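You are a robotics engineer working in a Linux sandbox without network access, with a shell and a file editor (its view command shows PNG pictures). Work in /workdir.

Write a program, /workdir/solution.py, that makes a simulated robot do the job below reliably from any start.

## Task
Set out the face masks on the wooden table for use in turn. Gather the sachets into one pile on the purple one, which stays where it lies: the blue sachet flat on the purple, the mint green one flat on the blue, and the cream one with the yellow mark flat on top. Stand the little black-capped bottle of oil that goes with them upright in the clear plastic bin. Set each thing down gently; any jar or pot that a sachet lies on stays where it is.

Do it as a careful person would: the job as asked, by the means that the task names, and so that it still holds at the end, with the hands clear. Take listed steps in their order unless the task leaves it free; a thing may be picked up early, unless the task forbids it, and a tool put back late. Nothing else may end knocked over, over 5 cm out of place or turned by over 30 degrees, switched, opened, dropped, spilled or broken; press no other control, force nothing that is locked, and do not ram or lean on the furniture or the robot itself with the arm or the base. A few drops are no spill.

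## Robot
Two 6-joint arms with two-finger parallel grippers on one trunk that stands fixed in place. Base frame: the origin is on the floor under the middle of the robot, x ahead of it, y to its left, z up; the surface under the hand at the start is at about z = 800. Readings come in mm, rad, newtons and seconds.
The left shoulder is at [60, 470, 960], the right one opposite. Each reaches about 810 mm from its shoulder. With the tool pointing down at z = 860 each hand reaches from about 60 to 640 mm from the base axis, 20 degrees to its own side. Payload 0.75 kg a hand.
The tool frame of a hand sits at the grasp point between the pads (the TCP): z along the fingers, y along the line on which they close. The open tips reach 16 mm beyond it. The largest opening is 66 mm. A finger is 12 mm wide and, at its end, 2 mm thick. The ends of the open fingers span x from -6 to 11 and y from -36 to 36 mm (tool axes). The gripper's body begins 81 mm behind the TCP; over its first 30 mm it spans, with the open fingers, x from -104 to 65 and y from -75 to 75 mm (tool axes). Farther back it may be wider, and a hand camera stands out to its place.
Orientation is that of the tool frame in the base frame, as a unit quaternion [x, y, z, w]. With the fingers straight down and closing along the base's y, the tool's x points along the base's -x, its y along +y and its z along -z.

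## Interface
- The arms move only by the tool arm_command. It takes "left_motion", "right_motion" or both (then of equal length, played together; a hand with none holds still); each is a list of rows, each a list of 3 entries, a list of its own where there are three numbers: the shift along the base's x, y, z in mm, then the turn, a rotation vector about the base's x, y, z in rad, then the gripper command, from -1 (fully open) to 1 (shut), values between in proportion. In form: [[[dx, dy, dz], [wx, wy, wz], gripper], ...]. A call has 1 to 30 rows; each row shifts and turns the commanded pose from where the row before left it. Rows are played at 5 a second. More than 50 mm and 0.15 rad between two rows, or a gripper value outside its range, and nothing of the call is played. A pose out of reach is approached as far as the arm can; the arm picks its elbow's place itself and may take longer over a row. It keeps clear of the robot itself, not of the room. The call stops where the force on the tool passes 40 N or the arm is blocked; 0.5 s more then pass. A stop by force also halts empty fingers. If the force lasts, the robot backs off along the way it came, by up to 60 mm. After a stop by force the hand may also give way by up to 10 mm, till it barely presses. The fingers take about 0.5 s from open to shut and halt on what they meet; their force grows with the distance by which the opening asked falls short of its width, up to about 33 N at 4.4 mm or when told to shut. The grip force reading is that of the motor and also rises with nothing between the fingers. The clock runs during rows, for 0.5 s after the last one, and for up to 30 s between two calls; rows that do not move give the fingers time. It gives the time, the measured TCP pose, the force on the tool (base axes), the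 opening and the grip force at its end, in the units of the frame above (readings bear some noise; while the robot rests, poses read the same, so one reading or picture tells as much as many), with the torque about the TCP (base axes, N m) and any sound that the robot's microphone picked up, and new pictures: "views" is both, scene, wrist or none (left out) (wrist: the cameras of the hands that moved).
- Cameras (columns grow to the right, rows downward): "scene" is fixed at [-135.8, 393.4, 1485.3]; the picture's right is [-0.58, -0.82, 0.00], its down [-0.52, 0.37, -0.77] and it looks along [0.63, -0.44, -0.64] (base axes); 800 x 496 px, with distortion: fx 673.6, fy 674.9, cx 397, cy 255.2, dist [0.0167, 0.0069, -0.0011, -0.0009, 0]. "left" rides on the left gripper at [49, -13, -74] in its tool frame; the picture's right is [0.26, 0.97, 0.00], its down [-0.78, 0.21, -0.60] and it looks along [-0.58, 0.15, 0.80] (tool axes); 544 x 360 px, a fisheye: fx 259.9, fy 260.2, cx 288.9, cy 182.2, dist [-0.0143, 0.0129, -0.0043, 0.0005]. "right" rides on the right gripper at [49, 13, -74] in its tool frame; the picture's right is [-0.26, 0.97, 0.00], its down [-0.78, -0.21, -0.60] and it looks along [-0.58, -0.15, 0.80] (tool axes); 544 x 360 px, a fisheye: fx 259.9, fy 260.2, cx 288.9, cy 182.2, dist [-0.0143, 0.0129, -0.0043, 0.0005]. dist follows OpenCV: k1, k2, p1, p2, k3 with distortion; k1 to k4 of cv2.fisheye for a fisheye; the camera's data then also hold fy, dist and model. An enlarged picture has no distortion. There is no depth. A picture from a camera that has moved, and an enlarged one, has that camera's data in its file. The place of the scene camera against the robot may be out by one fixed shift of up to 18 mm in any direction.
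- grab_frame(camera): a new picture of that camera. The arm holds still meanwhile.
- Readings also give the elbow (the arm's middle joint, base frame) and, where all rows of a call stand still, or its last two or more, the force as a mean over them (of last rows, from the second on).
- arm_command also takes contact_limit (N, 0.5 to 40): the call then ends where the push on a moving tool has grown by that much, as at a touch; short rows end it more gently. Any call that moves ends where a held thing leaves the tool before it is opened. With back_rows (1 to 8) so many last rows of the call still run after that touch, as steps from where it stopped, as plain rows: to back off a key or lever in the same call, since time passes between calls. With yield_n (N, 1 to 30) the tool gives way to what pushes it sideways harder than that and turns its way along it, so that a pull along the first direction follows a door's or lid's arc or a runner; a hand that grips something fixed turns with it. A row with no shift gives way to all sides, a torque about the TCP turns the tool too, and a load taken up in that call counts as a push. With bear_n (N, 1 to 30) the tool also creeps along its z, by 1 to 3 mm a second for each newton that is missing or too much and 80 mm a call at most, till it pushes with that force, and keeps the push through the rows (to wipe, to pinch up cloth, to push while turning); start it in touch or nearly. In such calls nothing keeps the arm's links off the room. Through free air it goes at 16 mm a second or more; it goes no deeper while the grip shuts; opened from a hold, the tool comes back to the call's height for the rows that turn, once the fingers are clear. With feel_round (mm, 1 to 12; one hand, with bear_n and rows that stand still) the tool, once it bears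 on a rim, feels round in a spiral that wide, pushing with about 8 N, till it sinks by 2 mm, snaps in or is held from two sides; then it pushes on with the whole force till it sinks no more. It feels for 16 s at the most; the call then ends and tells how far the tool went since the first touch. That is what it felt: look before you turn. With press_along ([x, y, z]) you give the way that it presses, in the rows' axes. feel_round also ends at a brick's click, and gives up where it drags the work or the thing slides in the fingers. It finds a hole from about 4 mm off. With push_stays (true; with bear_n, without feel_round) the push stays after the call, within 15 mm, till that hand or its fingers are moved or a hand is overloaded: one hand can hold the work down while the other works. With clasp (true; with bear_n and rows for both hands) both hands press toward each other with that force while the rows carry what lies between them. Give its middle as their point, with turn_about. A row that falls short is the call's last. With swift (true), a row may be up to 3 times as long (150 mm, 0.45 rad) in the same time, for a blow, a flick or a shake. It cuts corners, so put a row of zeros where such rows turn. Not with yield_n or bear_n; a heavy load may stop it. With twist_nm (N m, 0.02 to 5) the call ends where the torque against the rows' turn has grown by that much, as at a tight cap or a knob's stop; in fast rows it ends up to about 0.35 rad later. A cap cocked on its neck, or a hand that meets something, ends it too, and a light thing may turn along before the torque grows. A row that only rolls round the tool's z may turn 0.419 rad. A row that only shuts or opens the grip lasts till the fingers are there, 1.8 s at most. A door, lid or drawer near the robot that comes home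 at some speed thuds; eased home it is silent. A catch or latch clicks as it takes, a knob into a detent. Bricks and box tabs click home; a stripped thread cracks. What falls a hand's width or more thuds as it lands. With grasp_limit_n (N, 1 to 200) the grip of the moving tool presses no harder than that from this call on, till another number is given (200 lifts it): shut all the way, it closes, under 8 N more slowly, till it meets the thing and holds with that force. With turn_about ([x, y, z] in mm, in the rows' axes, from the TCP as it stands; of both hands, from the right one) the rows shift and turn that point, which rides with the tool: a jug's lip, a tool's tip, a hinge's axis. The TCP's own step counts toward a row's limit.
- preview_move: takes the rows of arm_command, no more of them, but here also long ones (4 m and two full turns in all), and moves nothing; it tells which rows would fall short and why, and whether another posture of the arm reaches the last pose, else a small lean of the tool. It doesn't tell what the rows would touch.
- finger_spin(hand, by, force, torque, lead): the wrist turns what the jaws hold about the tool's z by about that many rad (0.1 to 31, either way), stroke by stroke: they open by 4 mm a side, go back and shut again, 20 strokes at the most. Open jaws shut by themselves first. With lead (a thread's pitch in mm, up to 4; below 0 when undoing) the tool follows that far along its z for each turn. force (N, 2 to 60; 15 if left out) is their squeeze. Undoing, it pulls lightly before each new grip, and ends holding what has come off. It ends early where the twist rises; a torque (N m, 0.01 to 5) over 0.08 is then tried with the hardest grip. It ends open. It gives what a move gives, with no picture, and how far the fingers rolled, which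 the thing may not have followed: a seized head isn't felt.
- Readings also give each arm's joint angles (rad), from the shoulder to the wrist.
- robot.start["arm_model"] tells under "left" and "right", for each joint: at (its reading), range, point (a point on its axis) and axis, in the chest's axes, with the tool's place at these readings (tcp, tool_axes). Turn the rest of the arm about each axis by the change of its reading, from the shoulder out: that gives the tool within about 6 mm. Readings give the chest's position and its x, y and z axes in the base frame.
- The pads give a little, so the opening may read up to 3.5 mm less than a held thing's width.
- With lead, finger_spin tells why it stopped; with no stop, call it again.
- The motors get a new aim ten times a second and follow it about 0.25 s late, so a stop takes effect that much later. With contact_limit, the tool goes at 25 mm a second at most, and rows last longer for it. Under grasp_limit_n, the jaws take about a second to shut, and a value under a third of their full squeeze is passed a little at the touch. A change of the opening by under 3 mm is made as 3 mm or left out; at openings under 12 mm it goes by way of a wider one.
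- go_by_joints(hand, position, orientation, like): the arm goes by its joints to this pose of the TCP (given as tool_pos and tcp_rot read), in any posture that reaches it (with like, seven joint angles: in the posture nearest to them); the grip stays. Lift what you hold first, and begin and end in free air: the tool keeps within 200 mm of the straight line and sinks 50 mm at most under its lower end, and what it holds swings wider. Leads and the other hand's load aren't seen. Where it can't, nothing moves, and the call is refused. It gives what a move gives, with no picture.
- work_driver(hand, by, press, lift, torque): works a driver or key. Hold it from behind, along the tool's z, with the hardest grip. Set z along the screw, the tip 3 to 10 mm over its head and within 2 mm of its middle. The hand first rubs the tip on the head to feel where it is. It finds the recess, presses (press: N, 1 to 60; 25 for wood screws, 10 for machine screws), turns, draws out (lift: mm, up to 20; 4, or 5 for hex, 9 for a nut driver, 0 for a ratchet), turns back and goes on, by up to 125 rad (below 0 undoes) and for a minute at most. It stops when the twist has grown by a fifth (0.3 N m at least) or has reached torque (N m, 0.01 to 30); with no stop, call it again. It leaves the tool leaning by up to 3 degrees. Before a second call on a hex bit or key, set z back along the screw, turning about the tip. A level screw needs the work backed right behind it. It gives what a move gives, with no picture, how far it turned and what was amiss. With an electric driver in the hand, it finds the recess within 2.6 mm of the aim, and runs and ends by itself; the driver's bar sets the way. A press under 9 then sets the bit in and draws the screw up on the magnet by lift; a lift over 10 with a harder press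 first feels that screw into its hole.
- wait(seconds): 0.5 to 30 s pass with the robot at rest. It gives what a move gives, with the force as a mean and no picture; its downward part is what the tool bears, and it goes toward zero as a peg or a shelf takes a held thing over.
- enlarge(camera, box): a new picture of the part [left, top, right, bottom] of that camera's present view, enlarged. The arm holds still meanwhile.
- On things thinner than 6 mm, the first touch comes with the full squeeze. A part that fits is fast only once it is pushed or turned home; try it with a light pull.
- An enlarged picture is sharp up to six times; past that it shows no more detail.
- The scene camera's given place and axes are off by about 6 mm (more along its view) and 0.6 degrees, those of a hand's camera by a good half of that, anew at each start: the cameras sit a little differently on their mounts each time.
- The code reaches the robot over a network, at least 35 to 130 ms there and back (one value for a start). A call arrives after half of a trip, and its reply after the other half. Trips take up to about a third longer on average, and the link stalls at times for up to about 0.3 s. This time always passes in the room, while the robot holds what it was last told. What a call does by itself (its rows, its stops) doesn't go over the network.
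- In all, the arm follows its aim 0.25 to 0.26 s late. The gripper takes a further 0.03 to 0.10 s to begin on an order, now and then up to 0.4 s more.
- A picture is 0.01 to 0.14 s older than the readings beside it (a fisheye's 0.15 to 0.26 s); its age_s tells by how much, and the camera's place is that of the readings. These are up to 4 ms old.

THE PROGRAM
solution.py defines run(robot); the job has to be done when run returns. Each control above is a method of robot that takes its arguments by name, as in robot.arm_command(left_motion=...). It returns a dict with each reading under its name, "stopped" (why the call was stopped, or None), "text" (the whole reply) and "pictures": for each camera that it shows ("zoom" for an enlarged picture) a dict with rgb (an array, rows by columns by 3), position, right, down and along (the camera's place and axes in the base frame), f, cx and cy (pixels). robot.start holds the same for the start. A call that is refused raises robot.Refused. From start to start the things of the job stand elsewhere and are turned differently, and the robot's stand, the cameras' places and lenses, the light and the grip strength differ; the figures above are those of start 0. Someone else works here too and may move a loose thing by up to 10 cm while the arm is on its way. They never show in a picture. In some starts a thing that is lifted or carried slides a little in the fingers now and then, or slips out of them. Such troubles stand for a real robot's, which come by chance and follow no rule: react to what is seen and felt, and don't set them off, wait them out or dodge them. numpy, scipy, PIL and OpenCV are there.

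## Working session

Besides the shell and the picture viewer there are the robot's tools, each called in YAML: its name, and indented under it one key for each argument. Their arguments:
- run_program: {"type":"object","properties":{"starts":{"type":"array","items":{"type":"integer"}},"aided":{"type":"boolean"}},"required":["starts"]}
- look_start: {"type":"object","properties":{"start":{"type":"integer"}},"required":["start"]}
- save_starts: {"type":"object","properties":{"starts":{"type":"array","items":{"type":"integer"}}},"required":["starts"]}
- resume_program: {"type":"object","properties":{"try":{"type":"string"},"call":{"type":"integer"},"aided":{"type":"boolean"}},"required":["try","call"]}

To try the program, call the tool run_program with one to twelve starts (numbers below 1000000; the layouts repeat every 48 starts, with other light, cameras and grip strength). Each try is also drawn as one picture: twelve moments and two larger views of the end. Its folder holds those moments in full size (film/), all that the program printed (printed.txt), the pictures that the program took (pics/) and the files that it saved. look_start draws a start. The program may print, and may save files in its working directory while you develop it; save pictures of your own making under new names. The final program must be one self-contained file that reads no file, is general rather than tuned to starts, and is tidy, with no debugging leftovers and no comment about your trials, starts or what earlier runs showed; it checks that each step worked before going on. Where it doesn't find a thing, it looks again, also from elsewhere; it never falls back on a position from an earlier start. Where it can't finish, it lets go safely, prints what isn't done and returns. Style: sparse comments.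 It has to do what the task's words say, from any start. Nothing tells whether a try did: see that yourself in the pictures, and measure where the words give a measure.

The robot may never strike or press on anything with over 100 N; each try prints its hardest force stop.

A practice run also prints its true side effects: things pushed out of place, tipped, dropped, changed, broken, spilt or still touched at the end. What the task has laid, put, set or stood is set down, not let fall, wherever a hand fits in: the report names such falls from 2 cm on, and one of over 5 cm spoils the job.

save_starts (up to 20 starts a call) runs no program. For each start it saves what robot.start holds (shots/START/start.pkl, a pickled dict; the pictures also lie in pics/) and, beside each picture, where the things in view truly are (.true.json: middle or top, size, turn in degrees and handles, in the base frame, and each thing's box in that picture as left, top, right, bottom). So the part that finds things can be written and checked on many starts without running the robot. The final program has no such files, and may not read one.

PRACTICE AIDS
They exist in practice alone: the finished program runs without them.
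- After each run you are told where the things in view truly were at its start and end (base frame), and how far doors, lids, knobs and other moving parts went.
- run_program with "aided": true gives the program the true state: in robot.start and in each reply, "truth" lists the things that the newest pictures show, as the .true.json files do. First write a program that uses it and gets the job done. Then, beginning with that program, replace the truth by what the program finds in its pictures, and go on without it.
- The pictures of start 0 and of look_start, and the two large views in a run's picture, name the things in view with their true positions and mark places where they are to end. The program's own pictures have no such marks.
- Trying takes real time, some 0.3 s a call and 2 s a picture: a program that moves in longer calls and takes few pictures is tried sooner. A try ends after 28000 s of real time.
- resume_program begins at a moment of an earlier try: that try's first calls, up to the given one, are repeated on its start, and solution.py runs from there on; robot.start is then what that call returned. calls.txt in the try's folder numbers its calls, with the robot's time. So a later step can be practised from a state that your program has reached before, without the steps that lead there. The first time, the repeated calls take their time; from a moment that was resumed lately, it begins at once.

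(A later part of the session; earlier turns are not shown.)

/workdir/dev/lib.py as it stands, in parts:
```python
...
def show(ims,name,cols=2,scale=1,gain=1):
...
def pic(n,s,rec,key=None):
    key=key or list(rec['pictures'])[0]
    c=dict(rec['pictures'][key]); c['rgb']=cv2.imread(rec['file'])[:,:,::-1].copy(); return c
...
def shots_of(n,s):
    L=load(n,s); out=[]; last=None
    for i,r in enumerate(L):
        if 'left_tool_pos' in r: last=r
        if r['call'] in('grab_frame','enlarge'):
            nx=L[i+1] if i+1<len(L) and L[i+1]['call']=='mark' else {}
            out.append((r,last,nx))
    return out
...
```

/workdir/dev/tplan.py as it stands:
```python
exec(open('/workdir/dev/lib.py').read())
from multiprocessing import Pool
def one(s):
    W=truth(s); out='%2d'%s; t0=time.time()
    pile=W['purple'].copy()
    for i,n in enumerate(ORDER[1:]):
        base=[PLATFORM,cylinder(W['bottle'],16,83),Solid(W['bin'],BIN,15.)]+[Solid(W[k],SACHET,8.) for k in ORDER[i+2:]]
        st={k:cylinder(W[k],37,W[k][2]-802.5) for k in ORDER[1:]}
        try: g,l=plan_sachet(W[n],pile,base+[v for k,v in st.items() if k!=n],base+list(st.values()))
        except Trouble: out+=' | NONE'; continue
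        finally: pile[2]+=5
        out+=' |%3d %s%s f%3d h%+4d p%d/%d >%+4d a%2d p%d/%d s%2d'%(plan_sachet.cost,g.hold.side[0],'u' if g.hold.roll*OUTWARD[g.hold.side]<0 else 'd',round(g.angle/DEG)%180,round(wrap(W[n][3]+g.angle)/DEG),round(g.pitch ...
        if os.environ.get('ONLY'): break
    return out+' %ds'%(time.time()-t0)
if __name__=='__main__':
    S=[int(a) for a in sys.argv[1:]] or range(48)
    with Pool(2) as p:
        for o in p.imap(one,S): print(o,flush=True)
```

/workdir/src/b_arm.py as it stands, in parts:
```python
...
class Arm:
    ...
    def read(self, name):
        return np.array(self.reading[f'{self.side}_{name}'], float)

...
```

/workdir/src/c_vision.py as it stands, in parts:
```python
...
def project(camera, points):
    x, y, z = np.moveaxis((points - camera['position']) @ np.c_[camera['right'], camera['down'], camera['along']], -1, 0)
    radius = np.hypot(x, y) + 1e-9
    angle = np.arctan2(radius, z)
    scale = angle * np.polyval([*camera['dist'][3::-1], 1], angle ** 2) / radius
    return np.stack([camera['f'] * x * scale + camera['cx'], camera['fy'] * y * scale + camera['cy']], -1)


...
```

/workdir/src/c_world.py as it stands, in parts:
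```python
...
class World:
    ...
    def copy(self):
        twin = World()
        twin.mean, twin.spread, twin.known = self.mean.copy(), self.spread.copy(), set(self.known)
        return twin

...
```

run_program:
  starts: [12,60,20,23,24,30,33,39]

```text
start 12: the program ran to its end; ended at 110 s after 74 calls; force stops 0; side effects: none; picture: runs/021_start12/film.png
truly, at the start (base frame, mm): oil dropper bottle middle [400.0, -8.0, 840.0], turned -90.0 degrees; clear organiser bin top [521.0, -216.0, 803.0], turned -11.0 degrees; face mask sachet middle [370.0, -148.0, 897.0], turned -90.0 degrees; face mask sachet middle [520.0, 44.0, 802.0], turned 174.0 degrees; face mask sachet middle [580.0, 202.0, 855.0], turned -90.0 degrees; face mask sachet middle [380.0, 132.0, 855.0], turned -90.0 degrees; cotton bud pot middle [370.0, -148.0, 847.0], turned -90.0 degrees; clay mask jar middle [380.0, 132.0, 825.0], turned -90.0 degrees; lid middle [400.0, -8.0, 874.0], turned -90.0 degrees; clear organiser bin middle [521.0, -216.0, 837.0], turned -11.0 degrees; face cream jar middle [580.0, 202.0, 825.0], turned -90.0 degrees
truly, at the end (base frame, mm): oil dropper bottle middle [526.0, -218.0, 843.0], turned -110.0 degrees; clear organiser bin top [521.0, -216.0, 803.0], turned -11.0 degrees; face mask sachet middle [370.0, -148.0, 897.0], turned -90.0 degrees; face mask sachet middle [520.0, 44.0, 802.0], turned 174.0 degrees; face mask sachet middle [580.0, 202.0, 855.0], turned -90.0 degrees; face mask sachet middle [380.0, 132.0, 855.0], turned -90.0 degrees; lid middle [526.0, -218.0, 877.0], turned -110.0 degrees; clear organiser bin middle [521.0, -216.0, 837.0], turned -11.0 degrees; cotton bud pot middle [370.0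, -148.0, 847.0], turned -90.0 degrees
bin 0.34 [0. 2.] bot 0.84 [-1. -0.] 
 right 85  hov 0.84 [-2. -0.] hov 0.84 [3. 2.] w 30.8 f 23 over 0.33 [ 1. -1.] dz -4 end 0.85 [ 3. -3.]

start 60: the program ran to its end; ended at 113 s after 74 calls; force stops 0; side effects: none; picture: runs/021_start60/film.png
truly, at the start (base frame, mm): oil dropper bottle middle [400.0, -8.0, 840.0], turned -90.0 degrees; clear organiser bin top [521.0, -216.0, 803.0], turned -11.0 degrees; face mask sachet middle [370.0, -148.0, 897.0], turned -90.0 degrees; face mask sachet middle [520.0, 44.0, 802.0], turned 174.0 degrees; face mask sachet middle [580.0, 202.0, 855.0], turned -90.0 degrees; face mask sachet middle [380.0, 132.0, 855.0], turned -90.0 degrees; lid middle [400.0, -8.0, 874.0], turned -90.0 degrees; clay mask jar middle [380.0, 132.0, 825.0], turned -90.0 degrees; cotton bud pot middle [370.0, -148.0, 847.0], turned -90.0 degrees; clear organiser bin middle [521.0, -216.0, 837.0], turned -11.0 degrees; face cream jar middle [580.0, 202.0, 825.0], turned -90.0 degrees
truly, at the end (base frame, mm): oil dropper bottle middle [525.0, -217.0, 843.0], turned -112.0 degrees; clear organiser bin top [521.0, -216.0, 803.0], turned -11.0 degrees; face mask sachet middle [370.0, -148.0, 897.0], turned -90.0 degrees; face mask sachet middle [520.0, 44.0, 802.0], turned 174.0 degrees; face mask sachet middle [580.0, 202.0, 855.0], turned -90.0 degrees; face mask sachet middle [380.0, 132.0, 855.0], turned -90.0 degrees; lid middle [525.0, -217.0, 877.0], turned -112.0 degrees; clear organiser bin middle [521.0, -216.0, 837.0], turned -11.0 degrees; cotton bud pot middle [370.0, -148.0, 847.0], turned -90.0 degrees
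bin 0.33 [0. 0.] bot 0.84 [-0. -0.] 
 right 85  hov 0.86 [ 0. -0.] hov 0.87 [ 0. -0.] w 30.8 f 18 over 0.35 [1. 2.] touch -2 dz -2 end 0.84 [3. 2.]

start 20: the program ran to its end; ended at 120 s after 78 calls; force stops 0; side effects: none; picture: runs/021_start20/film.png
truly, at the start (base frame, mm): oil dropper bottle middle [344.0, -10.0, 840.0], turned -90.0 degrees; clear organiser bin top [506.0, -200.0, 803.0], turned 69.0 degrees; face mask sachet middle [314.0, -150.0, 897.0], turned -90.0 degrees; face mask sachet middle [546.0, 29.0, 802.0], turned -33.0 degrees; face mask sachet middle [524.0, 200.0, 855.0], turned -90.0 degrees; face mask sachet middle [324.0, 130.0, 855.0], turned -90.0 degrees; cotton bud pot middle [314.0, -150.0, 847.0], turned -90.0 degrees; lid middle [344.0, -10.0, 874.0], turned -90.0 degrees; clay mask jar middle [324.0, 130.0, 825.0], turned -90.0 degrees; clear organiser bin middle [506.0, -200.0, 837.0], turned 69.0 degrees; face cream jar middle [524.0, 200.0, 825.0], turned -90.0 degrees
truly, at the end (base frame, mm): oil dropper bottle middle [510.0, -200.0, 843.0], turned -92.0 degrees; clear organiser bin top [506.0, -200.0, 803.0], turned 69.0 degrees; face mask sachet middle [314.0, -150.0, 897.0], turned -90.0 degrees; face mask sachet middle [546.0, 29.0, 802.0], turned -33.0 degrees; face mask sachet middle [524.0, 200.0, 855.0], turned -90.0 degrees; face mask sachet middle [324.0, 130.0, 855.0], turned -90.0 degrees; lid middle [510.0, -200.0, 877.0], turned -92.0 degrees; clear organiser bin middle [506.0, -200.0, 837.0], turned 69.0 degrees; cotton bud pot middle [314.0, -150.0, 847.0], turned -90.0 degrees
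bin 0.45 [-2.  2.] bot 0.83 [-2. -1.] 
 right 85  hov 0.84 [1. 2.] hov 0.86 [ 0. -1.] w 30.9 f 33 <w 30.2 at z 980> over 0.32 [ 4. -1.] touch 1 dz 1 end 0.83 [6. 1.]

start 23: the program ran to its end; ended at 116 s after 77 calls; force stops 0; side effects: none; picture: runs/021_start23/film.png
truly, at the start (base frame, mm): oil dropper bottle middle [348.0, -10.0, 840.0], turned -90.0 degrees; clear organiser bin top [519.0, -202.0, 803.0], turned 160.0 degrees; face mask sachet middle [318.0, -150.0, 897.0], turned -90.0 degrees; face mask sachet middle [577.0, 31.0, 802.0], turned -48.0 degrees; face mask sachet middle [528.0, 200.0, 855.0], turned -90.0 degrees; face mask sachet middle [328.0, 130.0, 855.0], turned -90.0 degrees; lid middle [348.0, -10.0, 874.0], turned -90.0 degrees; cotton bud pot middle [318.0, -150.0, 847.0], turned -90.0 degrees; clay mask jar middle [328.0, 130.0, 825.0], turned -90.0 degrees; clear organiser bin middle [519.0, -202.0, 837.0], turned 160.0 degrees; face cream jar middle [528.0, 200.0, 825.0], turned -90.0 degrees
truly, at the end (base frame, mm): oil dropper bottle middle [521.0, -204.0, 843.0], turned -137.0 degrees; clear organiser bin top [519.0, -202.0, 803.0], turned 160.0 degrees; face mask sachet middle [318.0, -150.0, 897.0], turned -90.0 degrees; face mask sachet middle [577.0, 31.0, 802.0], turned -48.0 degrees; face mask sachet middle [528.0, 200.0, 855.0], turned -90.0 degrees; face mask sachet middle [328.0, 130.0, 855.0], turned -90.0 degrees; lid middle [521.0, -204.0, 877.0], turned -137.0 degrees; clear organiser bin middle [519.0, -202.0, 837.0], turned 160.0 degrees; cotton bud pot middle [318.0, -150.0, 847.0], turned -90.0 degrees
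bin 0.35 [0. 2.] bot 0.83 [2. 4.] 
 right 85  hov 0.82 [-0.  1.] hov 0.85 [ 0. -0.] w 31.1 f 27 over 0.27 [ 2. -0.] dz -2 end 0.78 [2. 2.]

start 24: the program ran to its end; ended at 112 s after 78 calls; force stops 0; side effects: none; picture: runs/021_start24/film.png
truly, at the start (base frame, mm): oil dropper bottle middle [350.0, 19.0, 840.0], turned -90.0 degrees; clear organiser bin top [468.0, -307.0, 803.0], turned -83.0 degrees; face mask sachet middle [320.0, -121.0, 897.0], turned -90.0 degrees; face mask sachet middle [551.0, 80.0, 802.0], turned 62.0 degrees; face mask sachet middle [530.0, 229.0, 855.0], turned -90.0 degrees; face mask sachet middle [330.0, 159.0, 855.0], turned -90.0 degrees; cotton bud pot middle [320.0, -121.0, 847.0], turned -90.0 degrees; lid middle [350.0, 19.0, 874.0], turned -90.0 degrees; clay mask jar middle [330.0, 159.0, 825.0], turned -90.0 degrees; clear organiser bin middle [468.0, -307.0, 837.0], turned -83.0 degrees; face cream jar middle [530.0, 229.0, 825.0], turned -90.0 degrees
truly, at the end (base frame, mm): oil dropper bottle middle [489.0, -308.0, 843.0], turned -143.0 degrees; clear organiser bin top [468.0, -307.0, 803.0], turned -82.0 degrees; face mask sachet middle [320.0, -121.0, 897.0], turned -90.0 degrees; face mask sachet middle [551.0, 80.0, 802.0], turned 62.0 degrees; face mask sachet middle [530.0, 229.0, 855.0], turned -90.0 degrees; face mask sachet middle [330.0, 159.0, 855.0], turned -90.0 degrees; lid middle [489.0, -308.0, 877.0], turned -143.0 degrees; clear organiser bin middle [468.0, -307.0, 837.0], turned -82.0 degrees; cotton bud pot middle [320.0, -121.0, 847.0], turned -90.0 degrees
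bin 0.48 [2. 0.] bot 0.85 [-1. -1.] 
 right 85  hov 0.84 [1. 0.] hov 0.87 [ 0. -0.] w 30.4 f 20 <w 28.2 at z 951> <w 27.5 at z 984> over 0.41 [ 4. -0.] touch 18 dz 18 end 0.88 [13. -2.]

start 30: the program ran to its end; ended at 147 s after 85 calls; force stops 0; side effects: none; picture: runs/021_start30/film.png
truly, at the start (base frame, mm): oil dropper bottle middle [343.0, -10.0, 840.0], turned -90.0 degrees; clear organiser bin top [486.0, -213.0, 803.0], turned 97.0 degrees; face mask sachet middle [313.0, -150.0, 897.0], turned -90.0 degrees; face mask sachet middle [531.0, -26.0, 802.0], turned 76.0 degrees; face mask sachet middle [523.0, 200.0, 855.0], turned -90.0 degrees; face mask sachet middle [323.0, 130.0, 855.0], turned -90.0 degrees; cotton bud pot middle [313.0, -150.0, 847.0], turned -90.0 degrees; lid middle [343.0, -10.0, 874.0], turned -90.0 degrees; clay mask jar middle [323.0, 130.0, 825.0], turned -90.0 degrees; face cream jar middle [523.0, 200.0, 825.0], turned -90.0 degrees; clear organiser bin middle [486.0, -213.0, 837.0], turned 97.0 degrees
truly, at the end (base frame, mm): oil dropper bottle middle [488.0, -211.0, 843.0], turned -72.0 degrees; clear organiser bin top [486.0, -213.0, 803.0], turned 97.0 degrees; face mask sachet middle [313.0, -150.0, 897.0], turned -90.0 degrees; face mask sachet middle [531.0, -26.0, 802.0], turned 76.0 degrees; face mask sachet middle [523.0, 200.0, 855.0], turned -90.0 degrees; face mask sachet middle [323.0, 130.0, 855.0], turned -90.0 degrees; lid middle [488.0, -211.0, 877.0], turned -72.0 degrees; clear organiser bin middle [486.0, -213.0, 837.0], turned 97.0 degrees
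truly, parts that move: dial turns from 0 (shut) to 355 (open) degrees: 0 at the start, 0 to 0 on the way, 0 at the end
bin 0.44 [0. 0.] bot 0.83 [-0. -3.] 
 right 85  hov 0.81 [0. 3.] hov 0.86 [ 0. -2.] w 31.1 f 32 over 0.34 [0. 0.] dz -3 end 0.82 [0. 3.]

start 33: the program ran to its end; ended at 114 s after 77 calls; force stops 0; side effects: none; picture: runs/021_start33/film.png
truly, at the start (base frame, mm): oil dropper bottle middle [400.0, 1.0, 840.0], turned -90.0 degrees; clear organiser bin top [520.0, -190.0, 803.0], turned -1.0 degrees; face mask sachet middle [370.0, -139.0, 897.0], turned -90.0 degrees; face mask sachet middle [635.0, 62.0, 802.0], turned -56.0 degrees; face mask sachet middle [580.0, 211.0, 855.0], turned -90.0 degrees; face mask sachet middle [380.0, 141.0, 855.0], turned -90.0 degrees; cotton bud pot middle [370.0, -139.0, 847.0], turned -90.0 degrees; lid middle [400.0, 1.0, 874.0], turned -90.0 degrees; clay mask jar middle [380.0, 141.0, 825.0], turned -90.0 degrees; clear organiser bin middle [520.0, -190.0, 837.0], turned -1.0 degrees; face cream jar middle [580.0, 211.0, 825.0], turned -90.0 degrees
truly, at the end (base frame, mm): oil dropper bottle middle [522.0, -189.0, 843.0], turned -173.0 degrees; clear organiser bin top [520.0, -190.0, 803.0], turned -1.0 degrees; face mask sachet middle [370.0, -139.0, 897.0], turned -90.0 degrees; face mask sachet middle [635.0, 62.0, 802.0], turned -56.0 degrees; face mask sachet middle [580.0, 211.0, 855.0], turned -90.0 degrees; face mask sachet middle [380.0, 141.0, 855.0], turned -90.0 degrees; lid middle [522.0, -189.0, 877.0], turned -173.0 degrees; clear organiser bin middle [520.0, -190.0, 837.0], turned -1.0 degrees; cotton bud pot middle [370.0, -139.0, 847.0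], turned -90.0 degrees
bin 0.41 [0. 2.] bot 0.84 [ 1. -0.] 
 right 85  hov 0.86 [-0. -1.] hov 0.86 [ 0. -1.] w 30.8 f 32 over 0.37 [ 2. -1.] touch -1 dz -1 end 0.86 [2. 3.]

start 39: the program ran to its end; ended at 119 s after 76 calls; force stops 0; side effects: none; picture: runs/021_start39/film.png
truly, at the start (base frame, mm): oil dropper bottle middle [348.0, -10.0, 840.0], turned -90.0 degrees; clear organiser bin top [517.0, -160.0, 803.0], turned -95.0 degrees; face mask sachet middle [318.0, -150.0, 897.0], turned -90.0 degrees; face mask sachet middle [556.0, 58.0, 802.0], turned 127.0 degrees; face mask sachet middle [528.0, 200.0, 855.0], turned -90.0 degrees; face mask sachet middle [328.0, 130.0, 855.0], turned -90.0 degrees; cotton bud pot middle [318.0, -150.0, 847.0], turned -90.0 degrees; lid middle [348.0, -10.0, 874.0], turned -90.0 degrees; clear organiser bin middle [517.0, -160.0, 837.0], turned -95.0 degrees; clay mask jar middle [328.0, 130.0, 825.0], turned -90.0 degrees; face cream jar middle [528.0, 200.0, 825.0], turned -90.0 degrees
truly, at the end (base frame, mm): oil dropper bottle middle [517.0, -161.0, 843.0], turned -84.0 degrees; clear organiser bin top [517.0, -160.0, 803.0], turned -95.0 degrees; face mask sachet middle [318.0, -150.0, 897.0], turned -90.0 degrees; face mask sachet middle [556.0, 58.0, 802.0], turned 127.0 degrees; face mask sachet middle [528.0, 200.0, 855.0], turned -90.0 degrees; face mask sachet middle [328.0, 130.0, 855.0], turned -90.0 degrees; lid middle [517.0, -161.0, 877.0], turned -84.0 degrees; clear organiser bin middle [517.0, -160.0, 837.0], turned -95.0 degrees; cotton bud pot middle [318.0, -150.0, 847.0], turned -90.0 degrees
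bin 0.28 [-5.  0.] bot 0.83 [ 1. -0.] 
 right 85  hov 0.83 [2. 1.] hov 0.86 [-0. -1.] w 31.0 f 22 over 0.25 [2. 0.] touch -0 dz -0 end 0.82 [4. 2.]
```

```bash
cd /workdir; cat > /tmp/v.py <<'E'
exec(open('/workdir/dev/lib.py').read())
ims=[]
def ring(c,r,z): return np.array([[c[0]+r*np.cos(a),c[1]+r*np.sin(a),z] for a in np.linspace(0,7,40)])
for n,s in ((21,24),(21,20),(21,12),(21,60),(21,33),(21,39)):
    S=shots_of(n,s)
    for r,last,nx in S:
        sd=list(r['pictures'])[0]
        if r['n']<28 or last[sd+'_width']>34: continue
        c=pic(n,s,r); im=c['rgb'].copy(); tcp=np.array(last[sd+'_tool_pos']); R=Rotation.from_quat(last[sd+'_tcp_rot']).as_matrix()
        for rad,z in ((12,47),(12,29),(16,-36)):
            cv2.polylines(im,[project(c,ring(tcp,rad,tcp[2]+z)).astype(np.int32)],False,(255,0,0))
        ims.append(im)
show(ims,'a',3,1,1.3)
E
python /tmp/v.py
```

```text
(no output)
```

View /workdir/view/a.png

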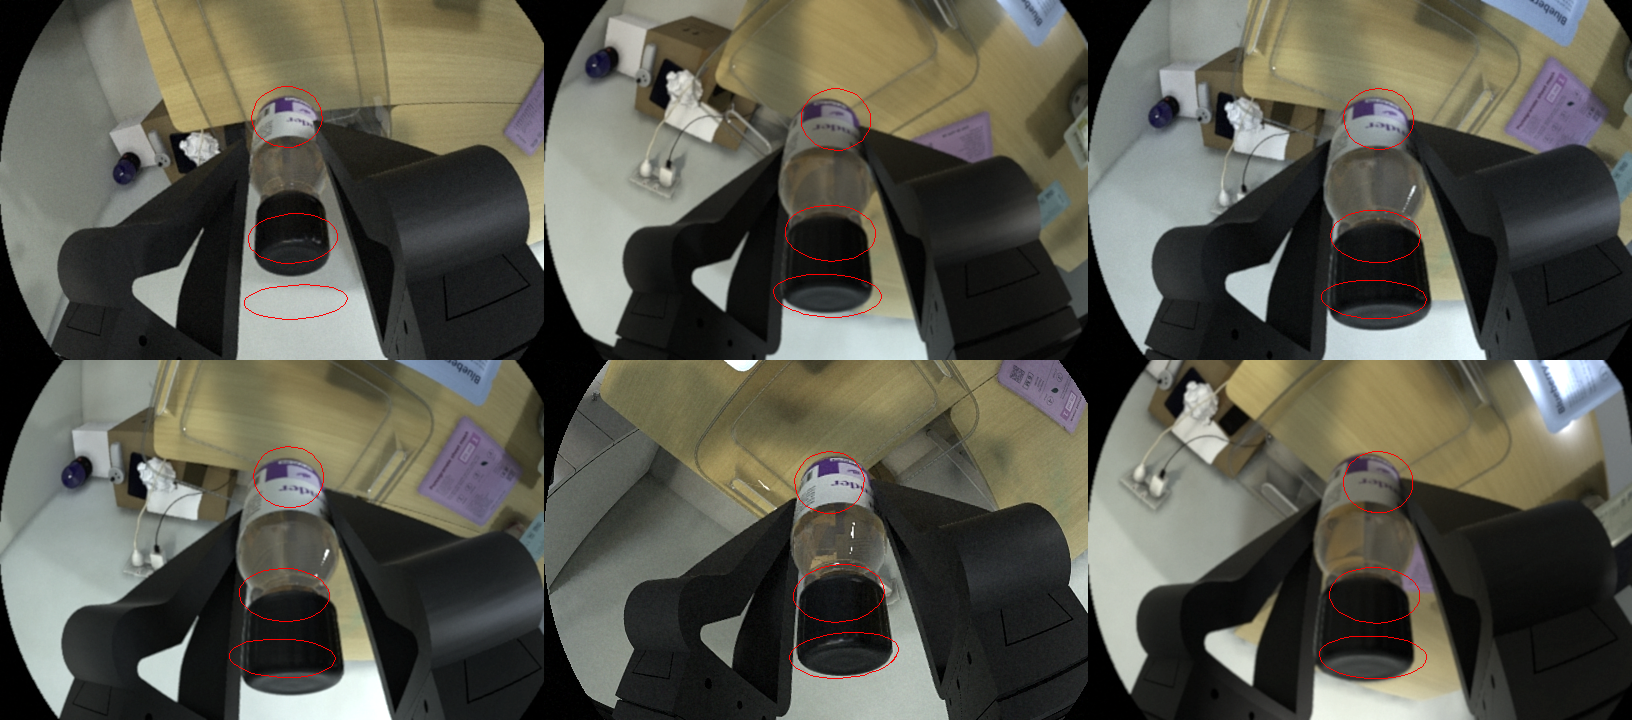

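```bash
cd /workdir; sed -i "s/|%3d %s%s/| %s%s/; s/plan_sachet.cost,//" dev/tplan.py; export OMP_NUM_THREADS=1 OPENBLAS_NUM_THREADS=1; time python dev/tplan.py > /tmp/plan.txt; cat /tmp/plan.txt | cut -c1-175
```

```text
 0 | ld f  0 h  +0 p20/70 > +56 a50 p67/80 s 0 | lu f 90 h -90 p20/70 > -84 a 0 p47/70 s 0 | lu f 90 h -90 p20/70 > -84 a 0 p47/70 s 0 8s
 1 | ru f 90 h +90 p20/70 > +32 a20 p38/40 s 0 | lu f 90 h -90 p20/70 > -18 a30 p57/57 s 0 | lu f 90 h -90 p20/70 > -18 a30 p57/57 s 0 7s
 2 | ld f  0 h  +0 p20/70 > +11 a10 p57/57 s 0 | lu f 90 h -90 p20/70 > -89 a 0 p57/57 s 0 | lu f 90 h -90 p20/70 > -89 a 0 p57/57 s 0 5s
 3 | lu f102 h -78 p20/70 >  -2 a22 p57/57 s 0 | lu f 90 h -90 p20/70 >  -2 a10 p57/57 s 0 | lu f 90 h -90 p20/70 >  -2 a10 p57/57 s 0 5s
 4 | lu f102 h -78 p20/70 > -39 a12 p57/57 s20 | lu f 90 h -90 p29/70 > -39 a 0 p57/57 s 0 | lu f 90 h -90 p20/70 > -49 a10 p47/48 s 0 6s
 5 | ru f 90 h +90 p20/70 > +36 a40 p47/48 s 0 | lu f 90 h -90 p20/70 > -14 a10 p57/57 s 0 | lu f 90 h -90 p20/70 > -14 a10 p57/57 s 0 6s
 6 | ld f 14 h +14 p20/70 >  +3 a 4 p57/57 s 0 | lu f 90 h -90 p20/70 > -97 a 0 p57/57 s 0 | lu f 90 h -90 p20/70 > -97 a 0 p57/57 s 0 9s
 7 | ru f102 h+102 p20/70 > +30 a18 p57/57 s 0 | lu f 90 h -90 p20/70 > -20 a20 p57/57 s 0 | lu f 90 h -90 p20/70 > -30 a30 p57/57 s 0 11s
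 8 | lu f102 h -78 p20/70 >  -4 a32 p57/57 s 0 | lu f 90 h -90 p20/70 >  -4 a20 p57/57 s 0 | lu f 78 h-102 p20/70 >  -4 a 8 p57/57 s 0 6s
 9 | lu f102 h -78 p20/70 > -62 a12 p57/57 s 0 | lu f 90 h -90 p20/70 > -72 a10 p57/57 s 0 | lu f 90 h -90 p20/70 > -62 a 0 p38/40 s 0 5s
10 | ld f  0 h  +0 p20/70 > -50 a 0 p57/57 s 0 | lu f144 h -36 p20/70 > -70 a16 p38/40 s 0 | lu f 90 h -90 p20/70 > -70 a70 p38/40 s 0 7s
11 | lu f102 h -78 p20/70 > -49 a 8 p57/57 s20 | lu f102 h -78 p20/70 > -59 a 2 p47/48 s 0 | lu f 90 h -90 p20/70 > -59 a10 p38/40 s 0 5s
12 | ru f 90 h +90 p20/70 > +54 a60 p47/48 s 0 | lu f 90 h -90 p20/70 >  -6 a 0 p57/57 s 0 | lu f 90 h -90 p20/70 >  -6 a 0 p57/57 s 0 7s
13 | lu f102 h -78 p20/70 > -78 a62 p38/40 s 0 | lu f 90 h -90 p20/70 > -48 a20 p57/57 s 0 | lu f 66 h-114 p20/70 > -58 a 6 p47/48 s 0 7s
14 | ld f  0 h  +0 p20/70 > -60 a 0 p57/57 s 0 | lu f 90 h -90 p20/70 > -70 a80 p47/48 s 0 | lu f 78 h-102 p20/70 > -10 a28 p57/57 s 0 6s
15 | lu f102 h -78 p20/70 > -59 a 2 p57/57 s 0 | lu f 90 h -90 p20/70 > -69 a 0 p47/48 s 0 | lu f 90 h -90 p20/70 > -69 a 0 p47/48 s 0 3s
16 | ld f  0 h  +0 p20/70 > -46 a 0 p57/57 s20 | lu f 90 h -90 p20/70 > -76 a60 p47/48 s 0 | lu f 90 h -90 p20/70 > -76 a60 p38/40 s 0 7s
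17 | ru f 90 h +90 p20/70 > +40 a50 p47/48 s20 | lu f 90 h -90 p20/70 > -10 a 0 p57/57 s 0 | lu f 90 h -90 p20/70 > -10 a 0 p57/57 s 0 6s
18 | ld f166 h -14 p20/70 > -17 a 6 p47/48 s 0 | lu f114 h -66 p20/70 > -57 a 6 p38/40 s 0 | lu f 90 h -90 p20/70 > -67 a20 p47/48 s 0 5s
19 | rd f166 h -14 p20/70 >  +6 a16 p38/40 s 0 | ru f 78 h +78 p20/70 > +86 a28 p38/40 s 0 | lu f 90 h -90 p20/70 > -34 a20 p47/48 s20 5s
20 | ru f 90 h +90 p20/70 > +27 a60 p47/48 s 0 | lu f 90 h -90 p20/70 > -43 a10 p57/57 s 0 | lu f 90 h -90 p20/70 > -23 a10 p47/48 s 0 5s
21 | lu f102 h -78 p20/70 > -88 a18 p57/57 s 0 | lu f 90 h -90 p20/70 >-108 a10 p57/57 s 0 | lu f 90 h -90 p20/70 >-108 a10 p57/57 s 0 6s
22 | ld f144 h -36 p20/70 >  +2 a 6 p38/40 s 0 | lu f 90 h -90 p20/70 > -58 a 0 p57/57 s20 | lu f 90 h -90 p20/70 > -18 a40 p47/48 s 0 6s
23 | rd f  0 h  +0 p20/70 > +22 a20 p38/40 s 0 | lu f 90 h -90 p20/70 > -48 a 0 p47/48 s 0 | lu f 90 h -90 p20/70 > -48 a 0 p47/48 s 0 6s
24 | ru f 90 h +90 p24/70 > +62 a 0 p38/40 s20 | lu f 90 h -90 p20/70 > -78 a40 p57/57 s 0 | lu f 90 h -90 p20/70 > -58 a60 p57/57 s 0 6s
25 | ru f 90 h +90 p20/70 > +19 a20 p47/48 s20 | lu f 90 h -90 p20/70 > -21 a20 p47/48 s 0 | lu f 90 h -90 p20/70 > -21 a20 p47/48 s 0 8s
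26 | lu f102 h -78 p20/70 > -46 a 2 p57/57 s 0 | lu f 90 h -90 p20/70 > -56 a 0 p47/48 s 0 | lu f 90 h -90 p20/70 > -56 a 0 p38/40 s 0 3s
27 | ld f  0 h  +0 p20/70 >  +4 a70 p38/40 s20 | lu f 90 h -90 p20/70 > -16 a40 p47/48 s20 | lu f 90 h -90 p20/70 > -16 a40 p47/48 s20 8s
28 | rd f  0 h  +0 p20/70 >  -6 a10 p38/40 s 0 | ru f 78 h +78 p20/70 > +14 a48 p47/48 s 0 | ru f 78 h +78 p29/70 > +14 a48 p47/48 s 0 6s
29 | ru f 90 h +90 p20/70 > +24 a20 p38/40 s45 | lu f102 h -78 p20/70 > -66 a58 p38/40 s 0 | lu f 90 h -90 p20/70 > -66 a70 p38/40 s 0 7s
30 | ru f 90 h +90 p20/70 > +26 a50 p47/48 s 0 | lu f 90 h -90 p20/70 > -64 a40 p47/48 s 0 | lu f 90 h -90 p20/70 > -64 a40 p47/48 s 0 6s
31 | ru f 90 h +90 p20/70 > +21 a20 p47/48 s 0 | ru f 78 h +78 p20/70 > +31 a 2 p47/48 s 0 | lu f 90 h -90 p20/70 > -29 a70 p47/48 s20 6s
32 | lu f102 h -78 p20/70 > -19 a42 p47/48 s 0 | lu f 90 h -90 p20/70 > -19 a30 p47/48 s 0 | lu f 78 h-102 p20/70 > -19 a18 p47/48 s 0 6s
33 | ld f166 h -14 p20/70 >  +4 a16 p38/40 s45 | lu f 90 h -90 p20/70 > -36 a20 p47/48 s 0 | lu f 90 h -90 p20/70 > -36 a20 p47/48 s 0 7s
34 | lu f102 h -78 p20/70 > -43 a 2 p57/57 s 0 | lu f102 h -78 p20/70 > -43 a 2 p57/57 s 0 | lu f 90 h -90 p20/70 > -53 a 0 p47/48 s 0 5s
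35 | rd f  0 h  +0 p20/70 > +25 a30 p47/48 s 0 | lu f 90 h -90 p20/70 > -85 a10 p57/57 s 0 | lu f 78 h-102 p20/70 >-105 a 2 p38/40 s 0 4s
36 | ld f 14 h +14 p20/70 > +12 a16 p57/57 s 0 | lu f 90 h -90 p20/70 > -98 a10 p57/57 s 0 | lu f 90 h -90 p20/70 > -98 a10 p57/57 s 0 8s
37 | lu f102 h -78 p20/70 > -56 a82 p47/48 s 0 | lu f 90 h -90 p20/70 > -56 a70 p38/40 s 0 | lu f 90 h -90 p20/70 > -26 a40 p47/48 s 0 8s
38 | lu f102 h -78 p20/70 > -42 a 2 p57/57 s20 | lu f 90 h -90 p20/70 > -62 a10 p47/48 s 0 | lu f 90 h -90 p20/70 > -52 a 0 p47/48 s 0 5s
39 | ru f 90 h +90 p20/70 > +37 a90 p47/48 s20 | lu f 90 h -90 p20/70 > -53 a 0 p57/57 s 0 | lu f 90 h -90 p20/70 > -53 a 0 p57/57 s 0 4s
40 | ru f 90 h +90 p20/70 > +80 a 0 p38/40 s 0 | ru f 78 h +78 p20/70 > +80 a12 p38/40 s 0 | ru f 78 h +78 p29/70 > +80 a12 p38/40 s 0 4s
41 | ru f 90 h +90 p20/70 > +38 a 0 p47/48 s 0 | lu f 90 h -90 p20/70 > -52 a90 p47/48 s20 | lu f 90 h -90 p20/70 > -52 a90 p47/48 s20 7s
42 | lu f102 h -78 p20/70 > -67 a 8 p38/40 s 0 | lu f 90 h -90 p20/70 > -77 a10 p38/40 s 0 | lu f 90 h -90 p20/70 > -77 a10 p38/40 s 0 3s
43 | lu f102 h -78 p20/70 >  +0 a22 p47/48 s 0 | lu f102 h -78 p20/70 >  +0 a22 p47/48 s 0 | lu f 78 h-102 p20/70 > -10 a 8 p47/48 s 0 6s
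44 | lu f102 h -78 p20/70 >  +4 a12 p47/48 s20 | lu f102 h -78 p20/70 > -56 a72 p38/40 s 0 | lu f 90 h -90 p20/70 > -16 a20 p47/48 s 0 7s
45 | ru f 90 h +90 p20/70 > +25 a 0 p38/40 s45 | lu f 90 h -90 p20/70 > -15 a40 p47/48 s 0 | lu f 78 h-102 p20/70 > -15 a28 p47/48 s 0 7s
46 | lu f102 h -78 p20/70 >  +0 a12 p57/57 s 0 | lu f 90 h -90 p20/70 >  +0 a 0 p57/57 s 0 | lu f 90 h -90 p20/70 >  +0 a 0 p57/57 s 0 4s
47 | lu f102 h -78 p20/70 > -54 a 2 p57/57 s 0 | lu f 90 h -90 p20/70 > -64 a 0 p57/75 s 0 | lu f 90 h -90 p20/70 > -64 a 0 p38/70 s 0 3s
real	2m37.326s
user	5m8.525s
sys	0m0.067s
```

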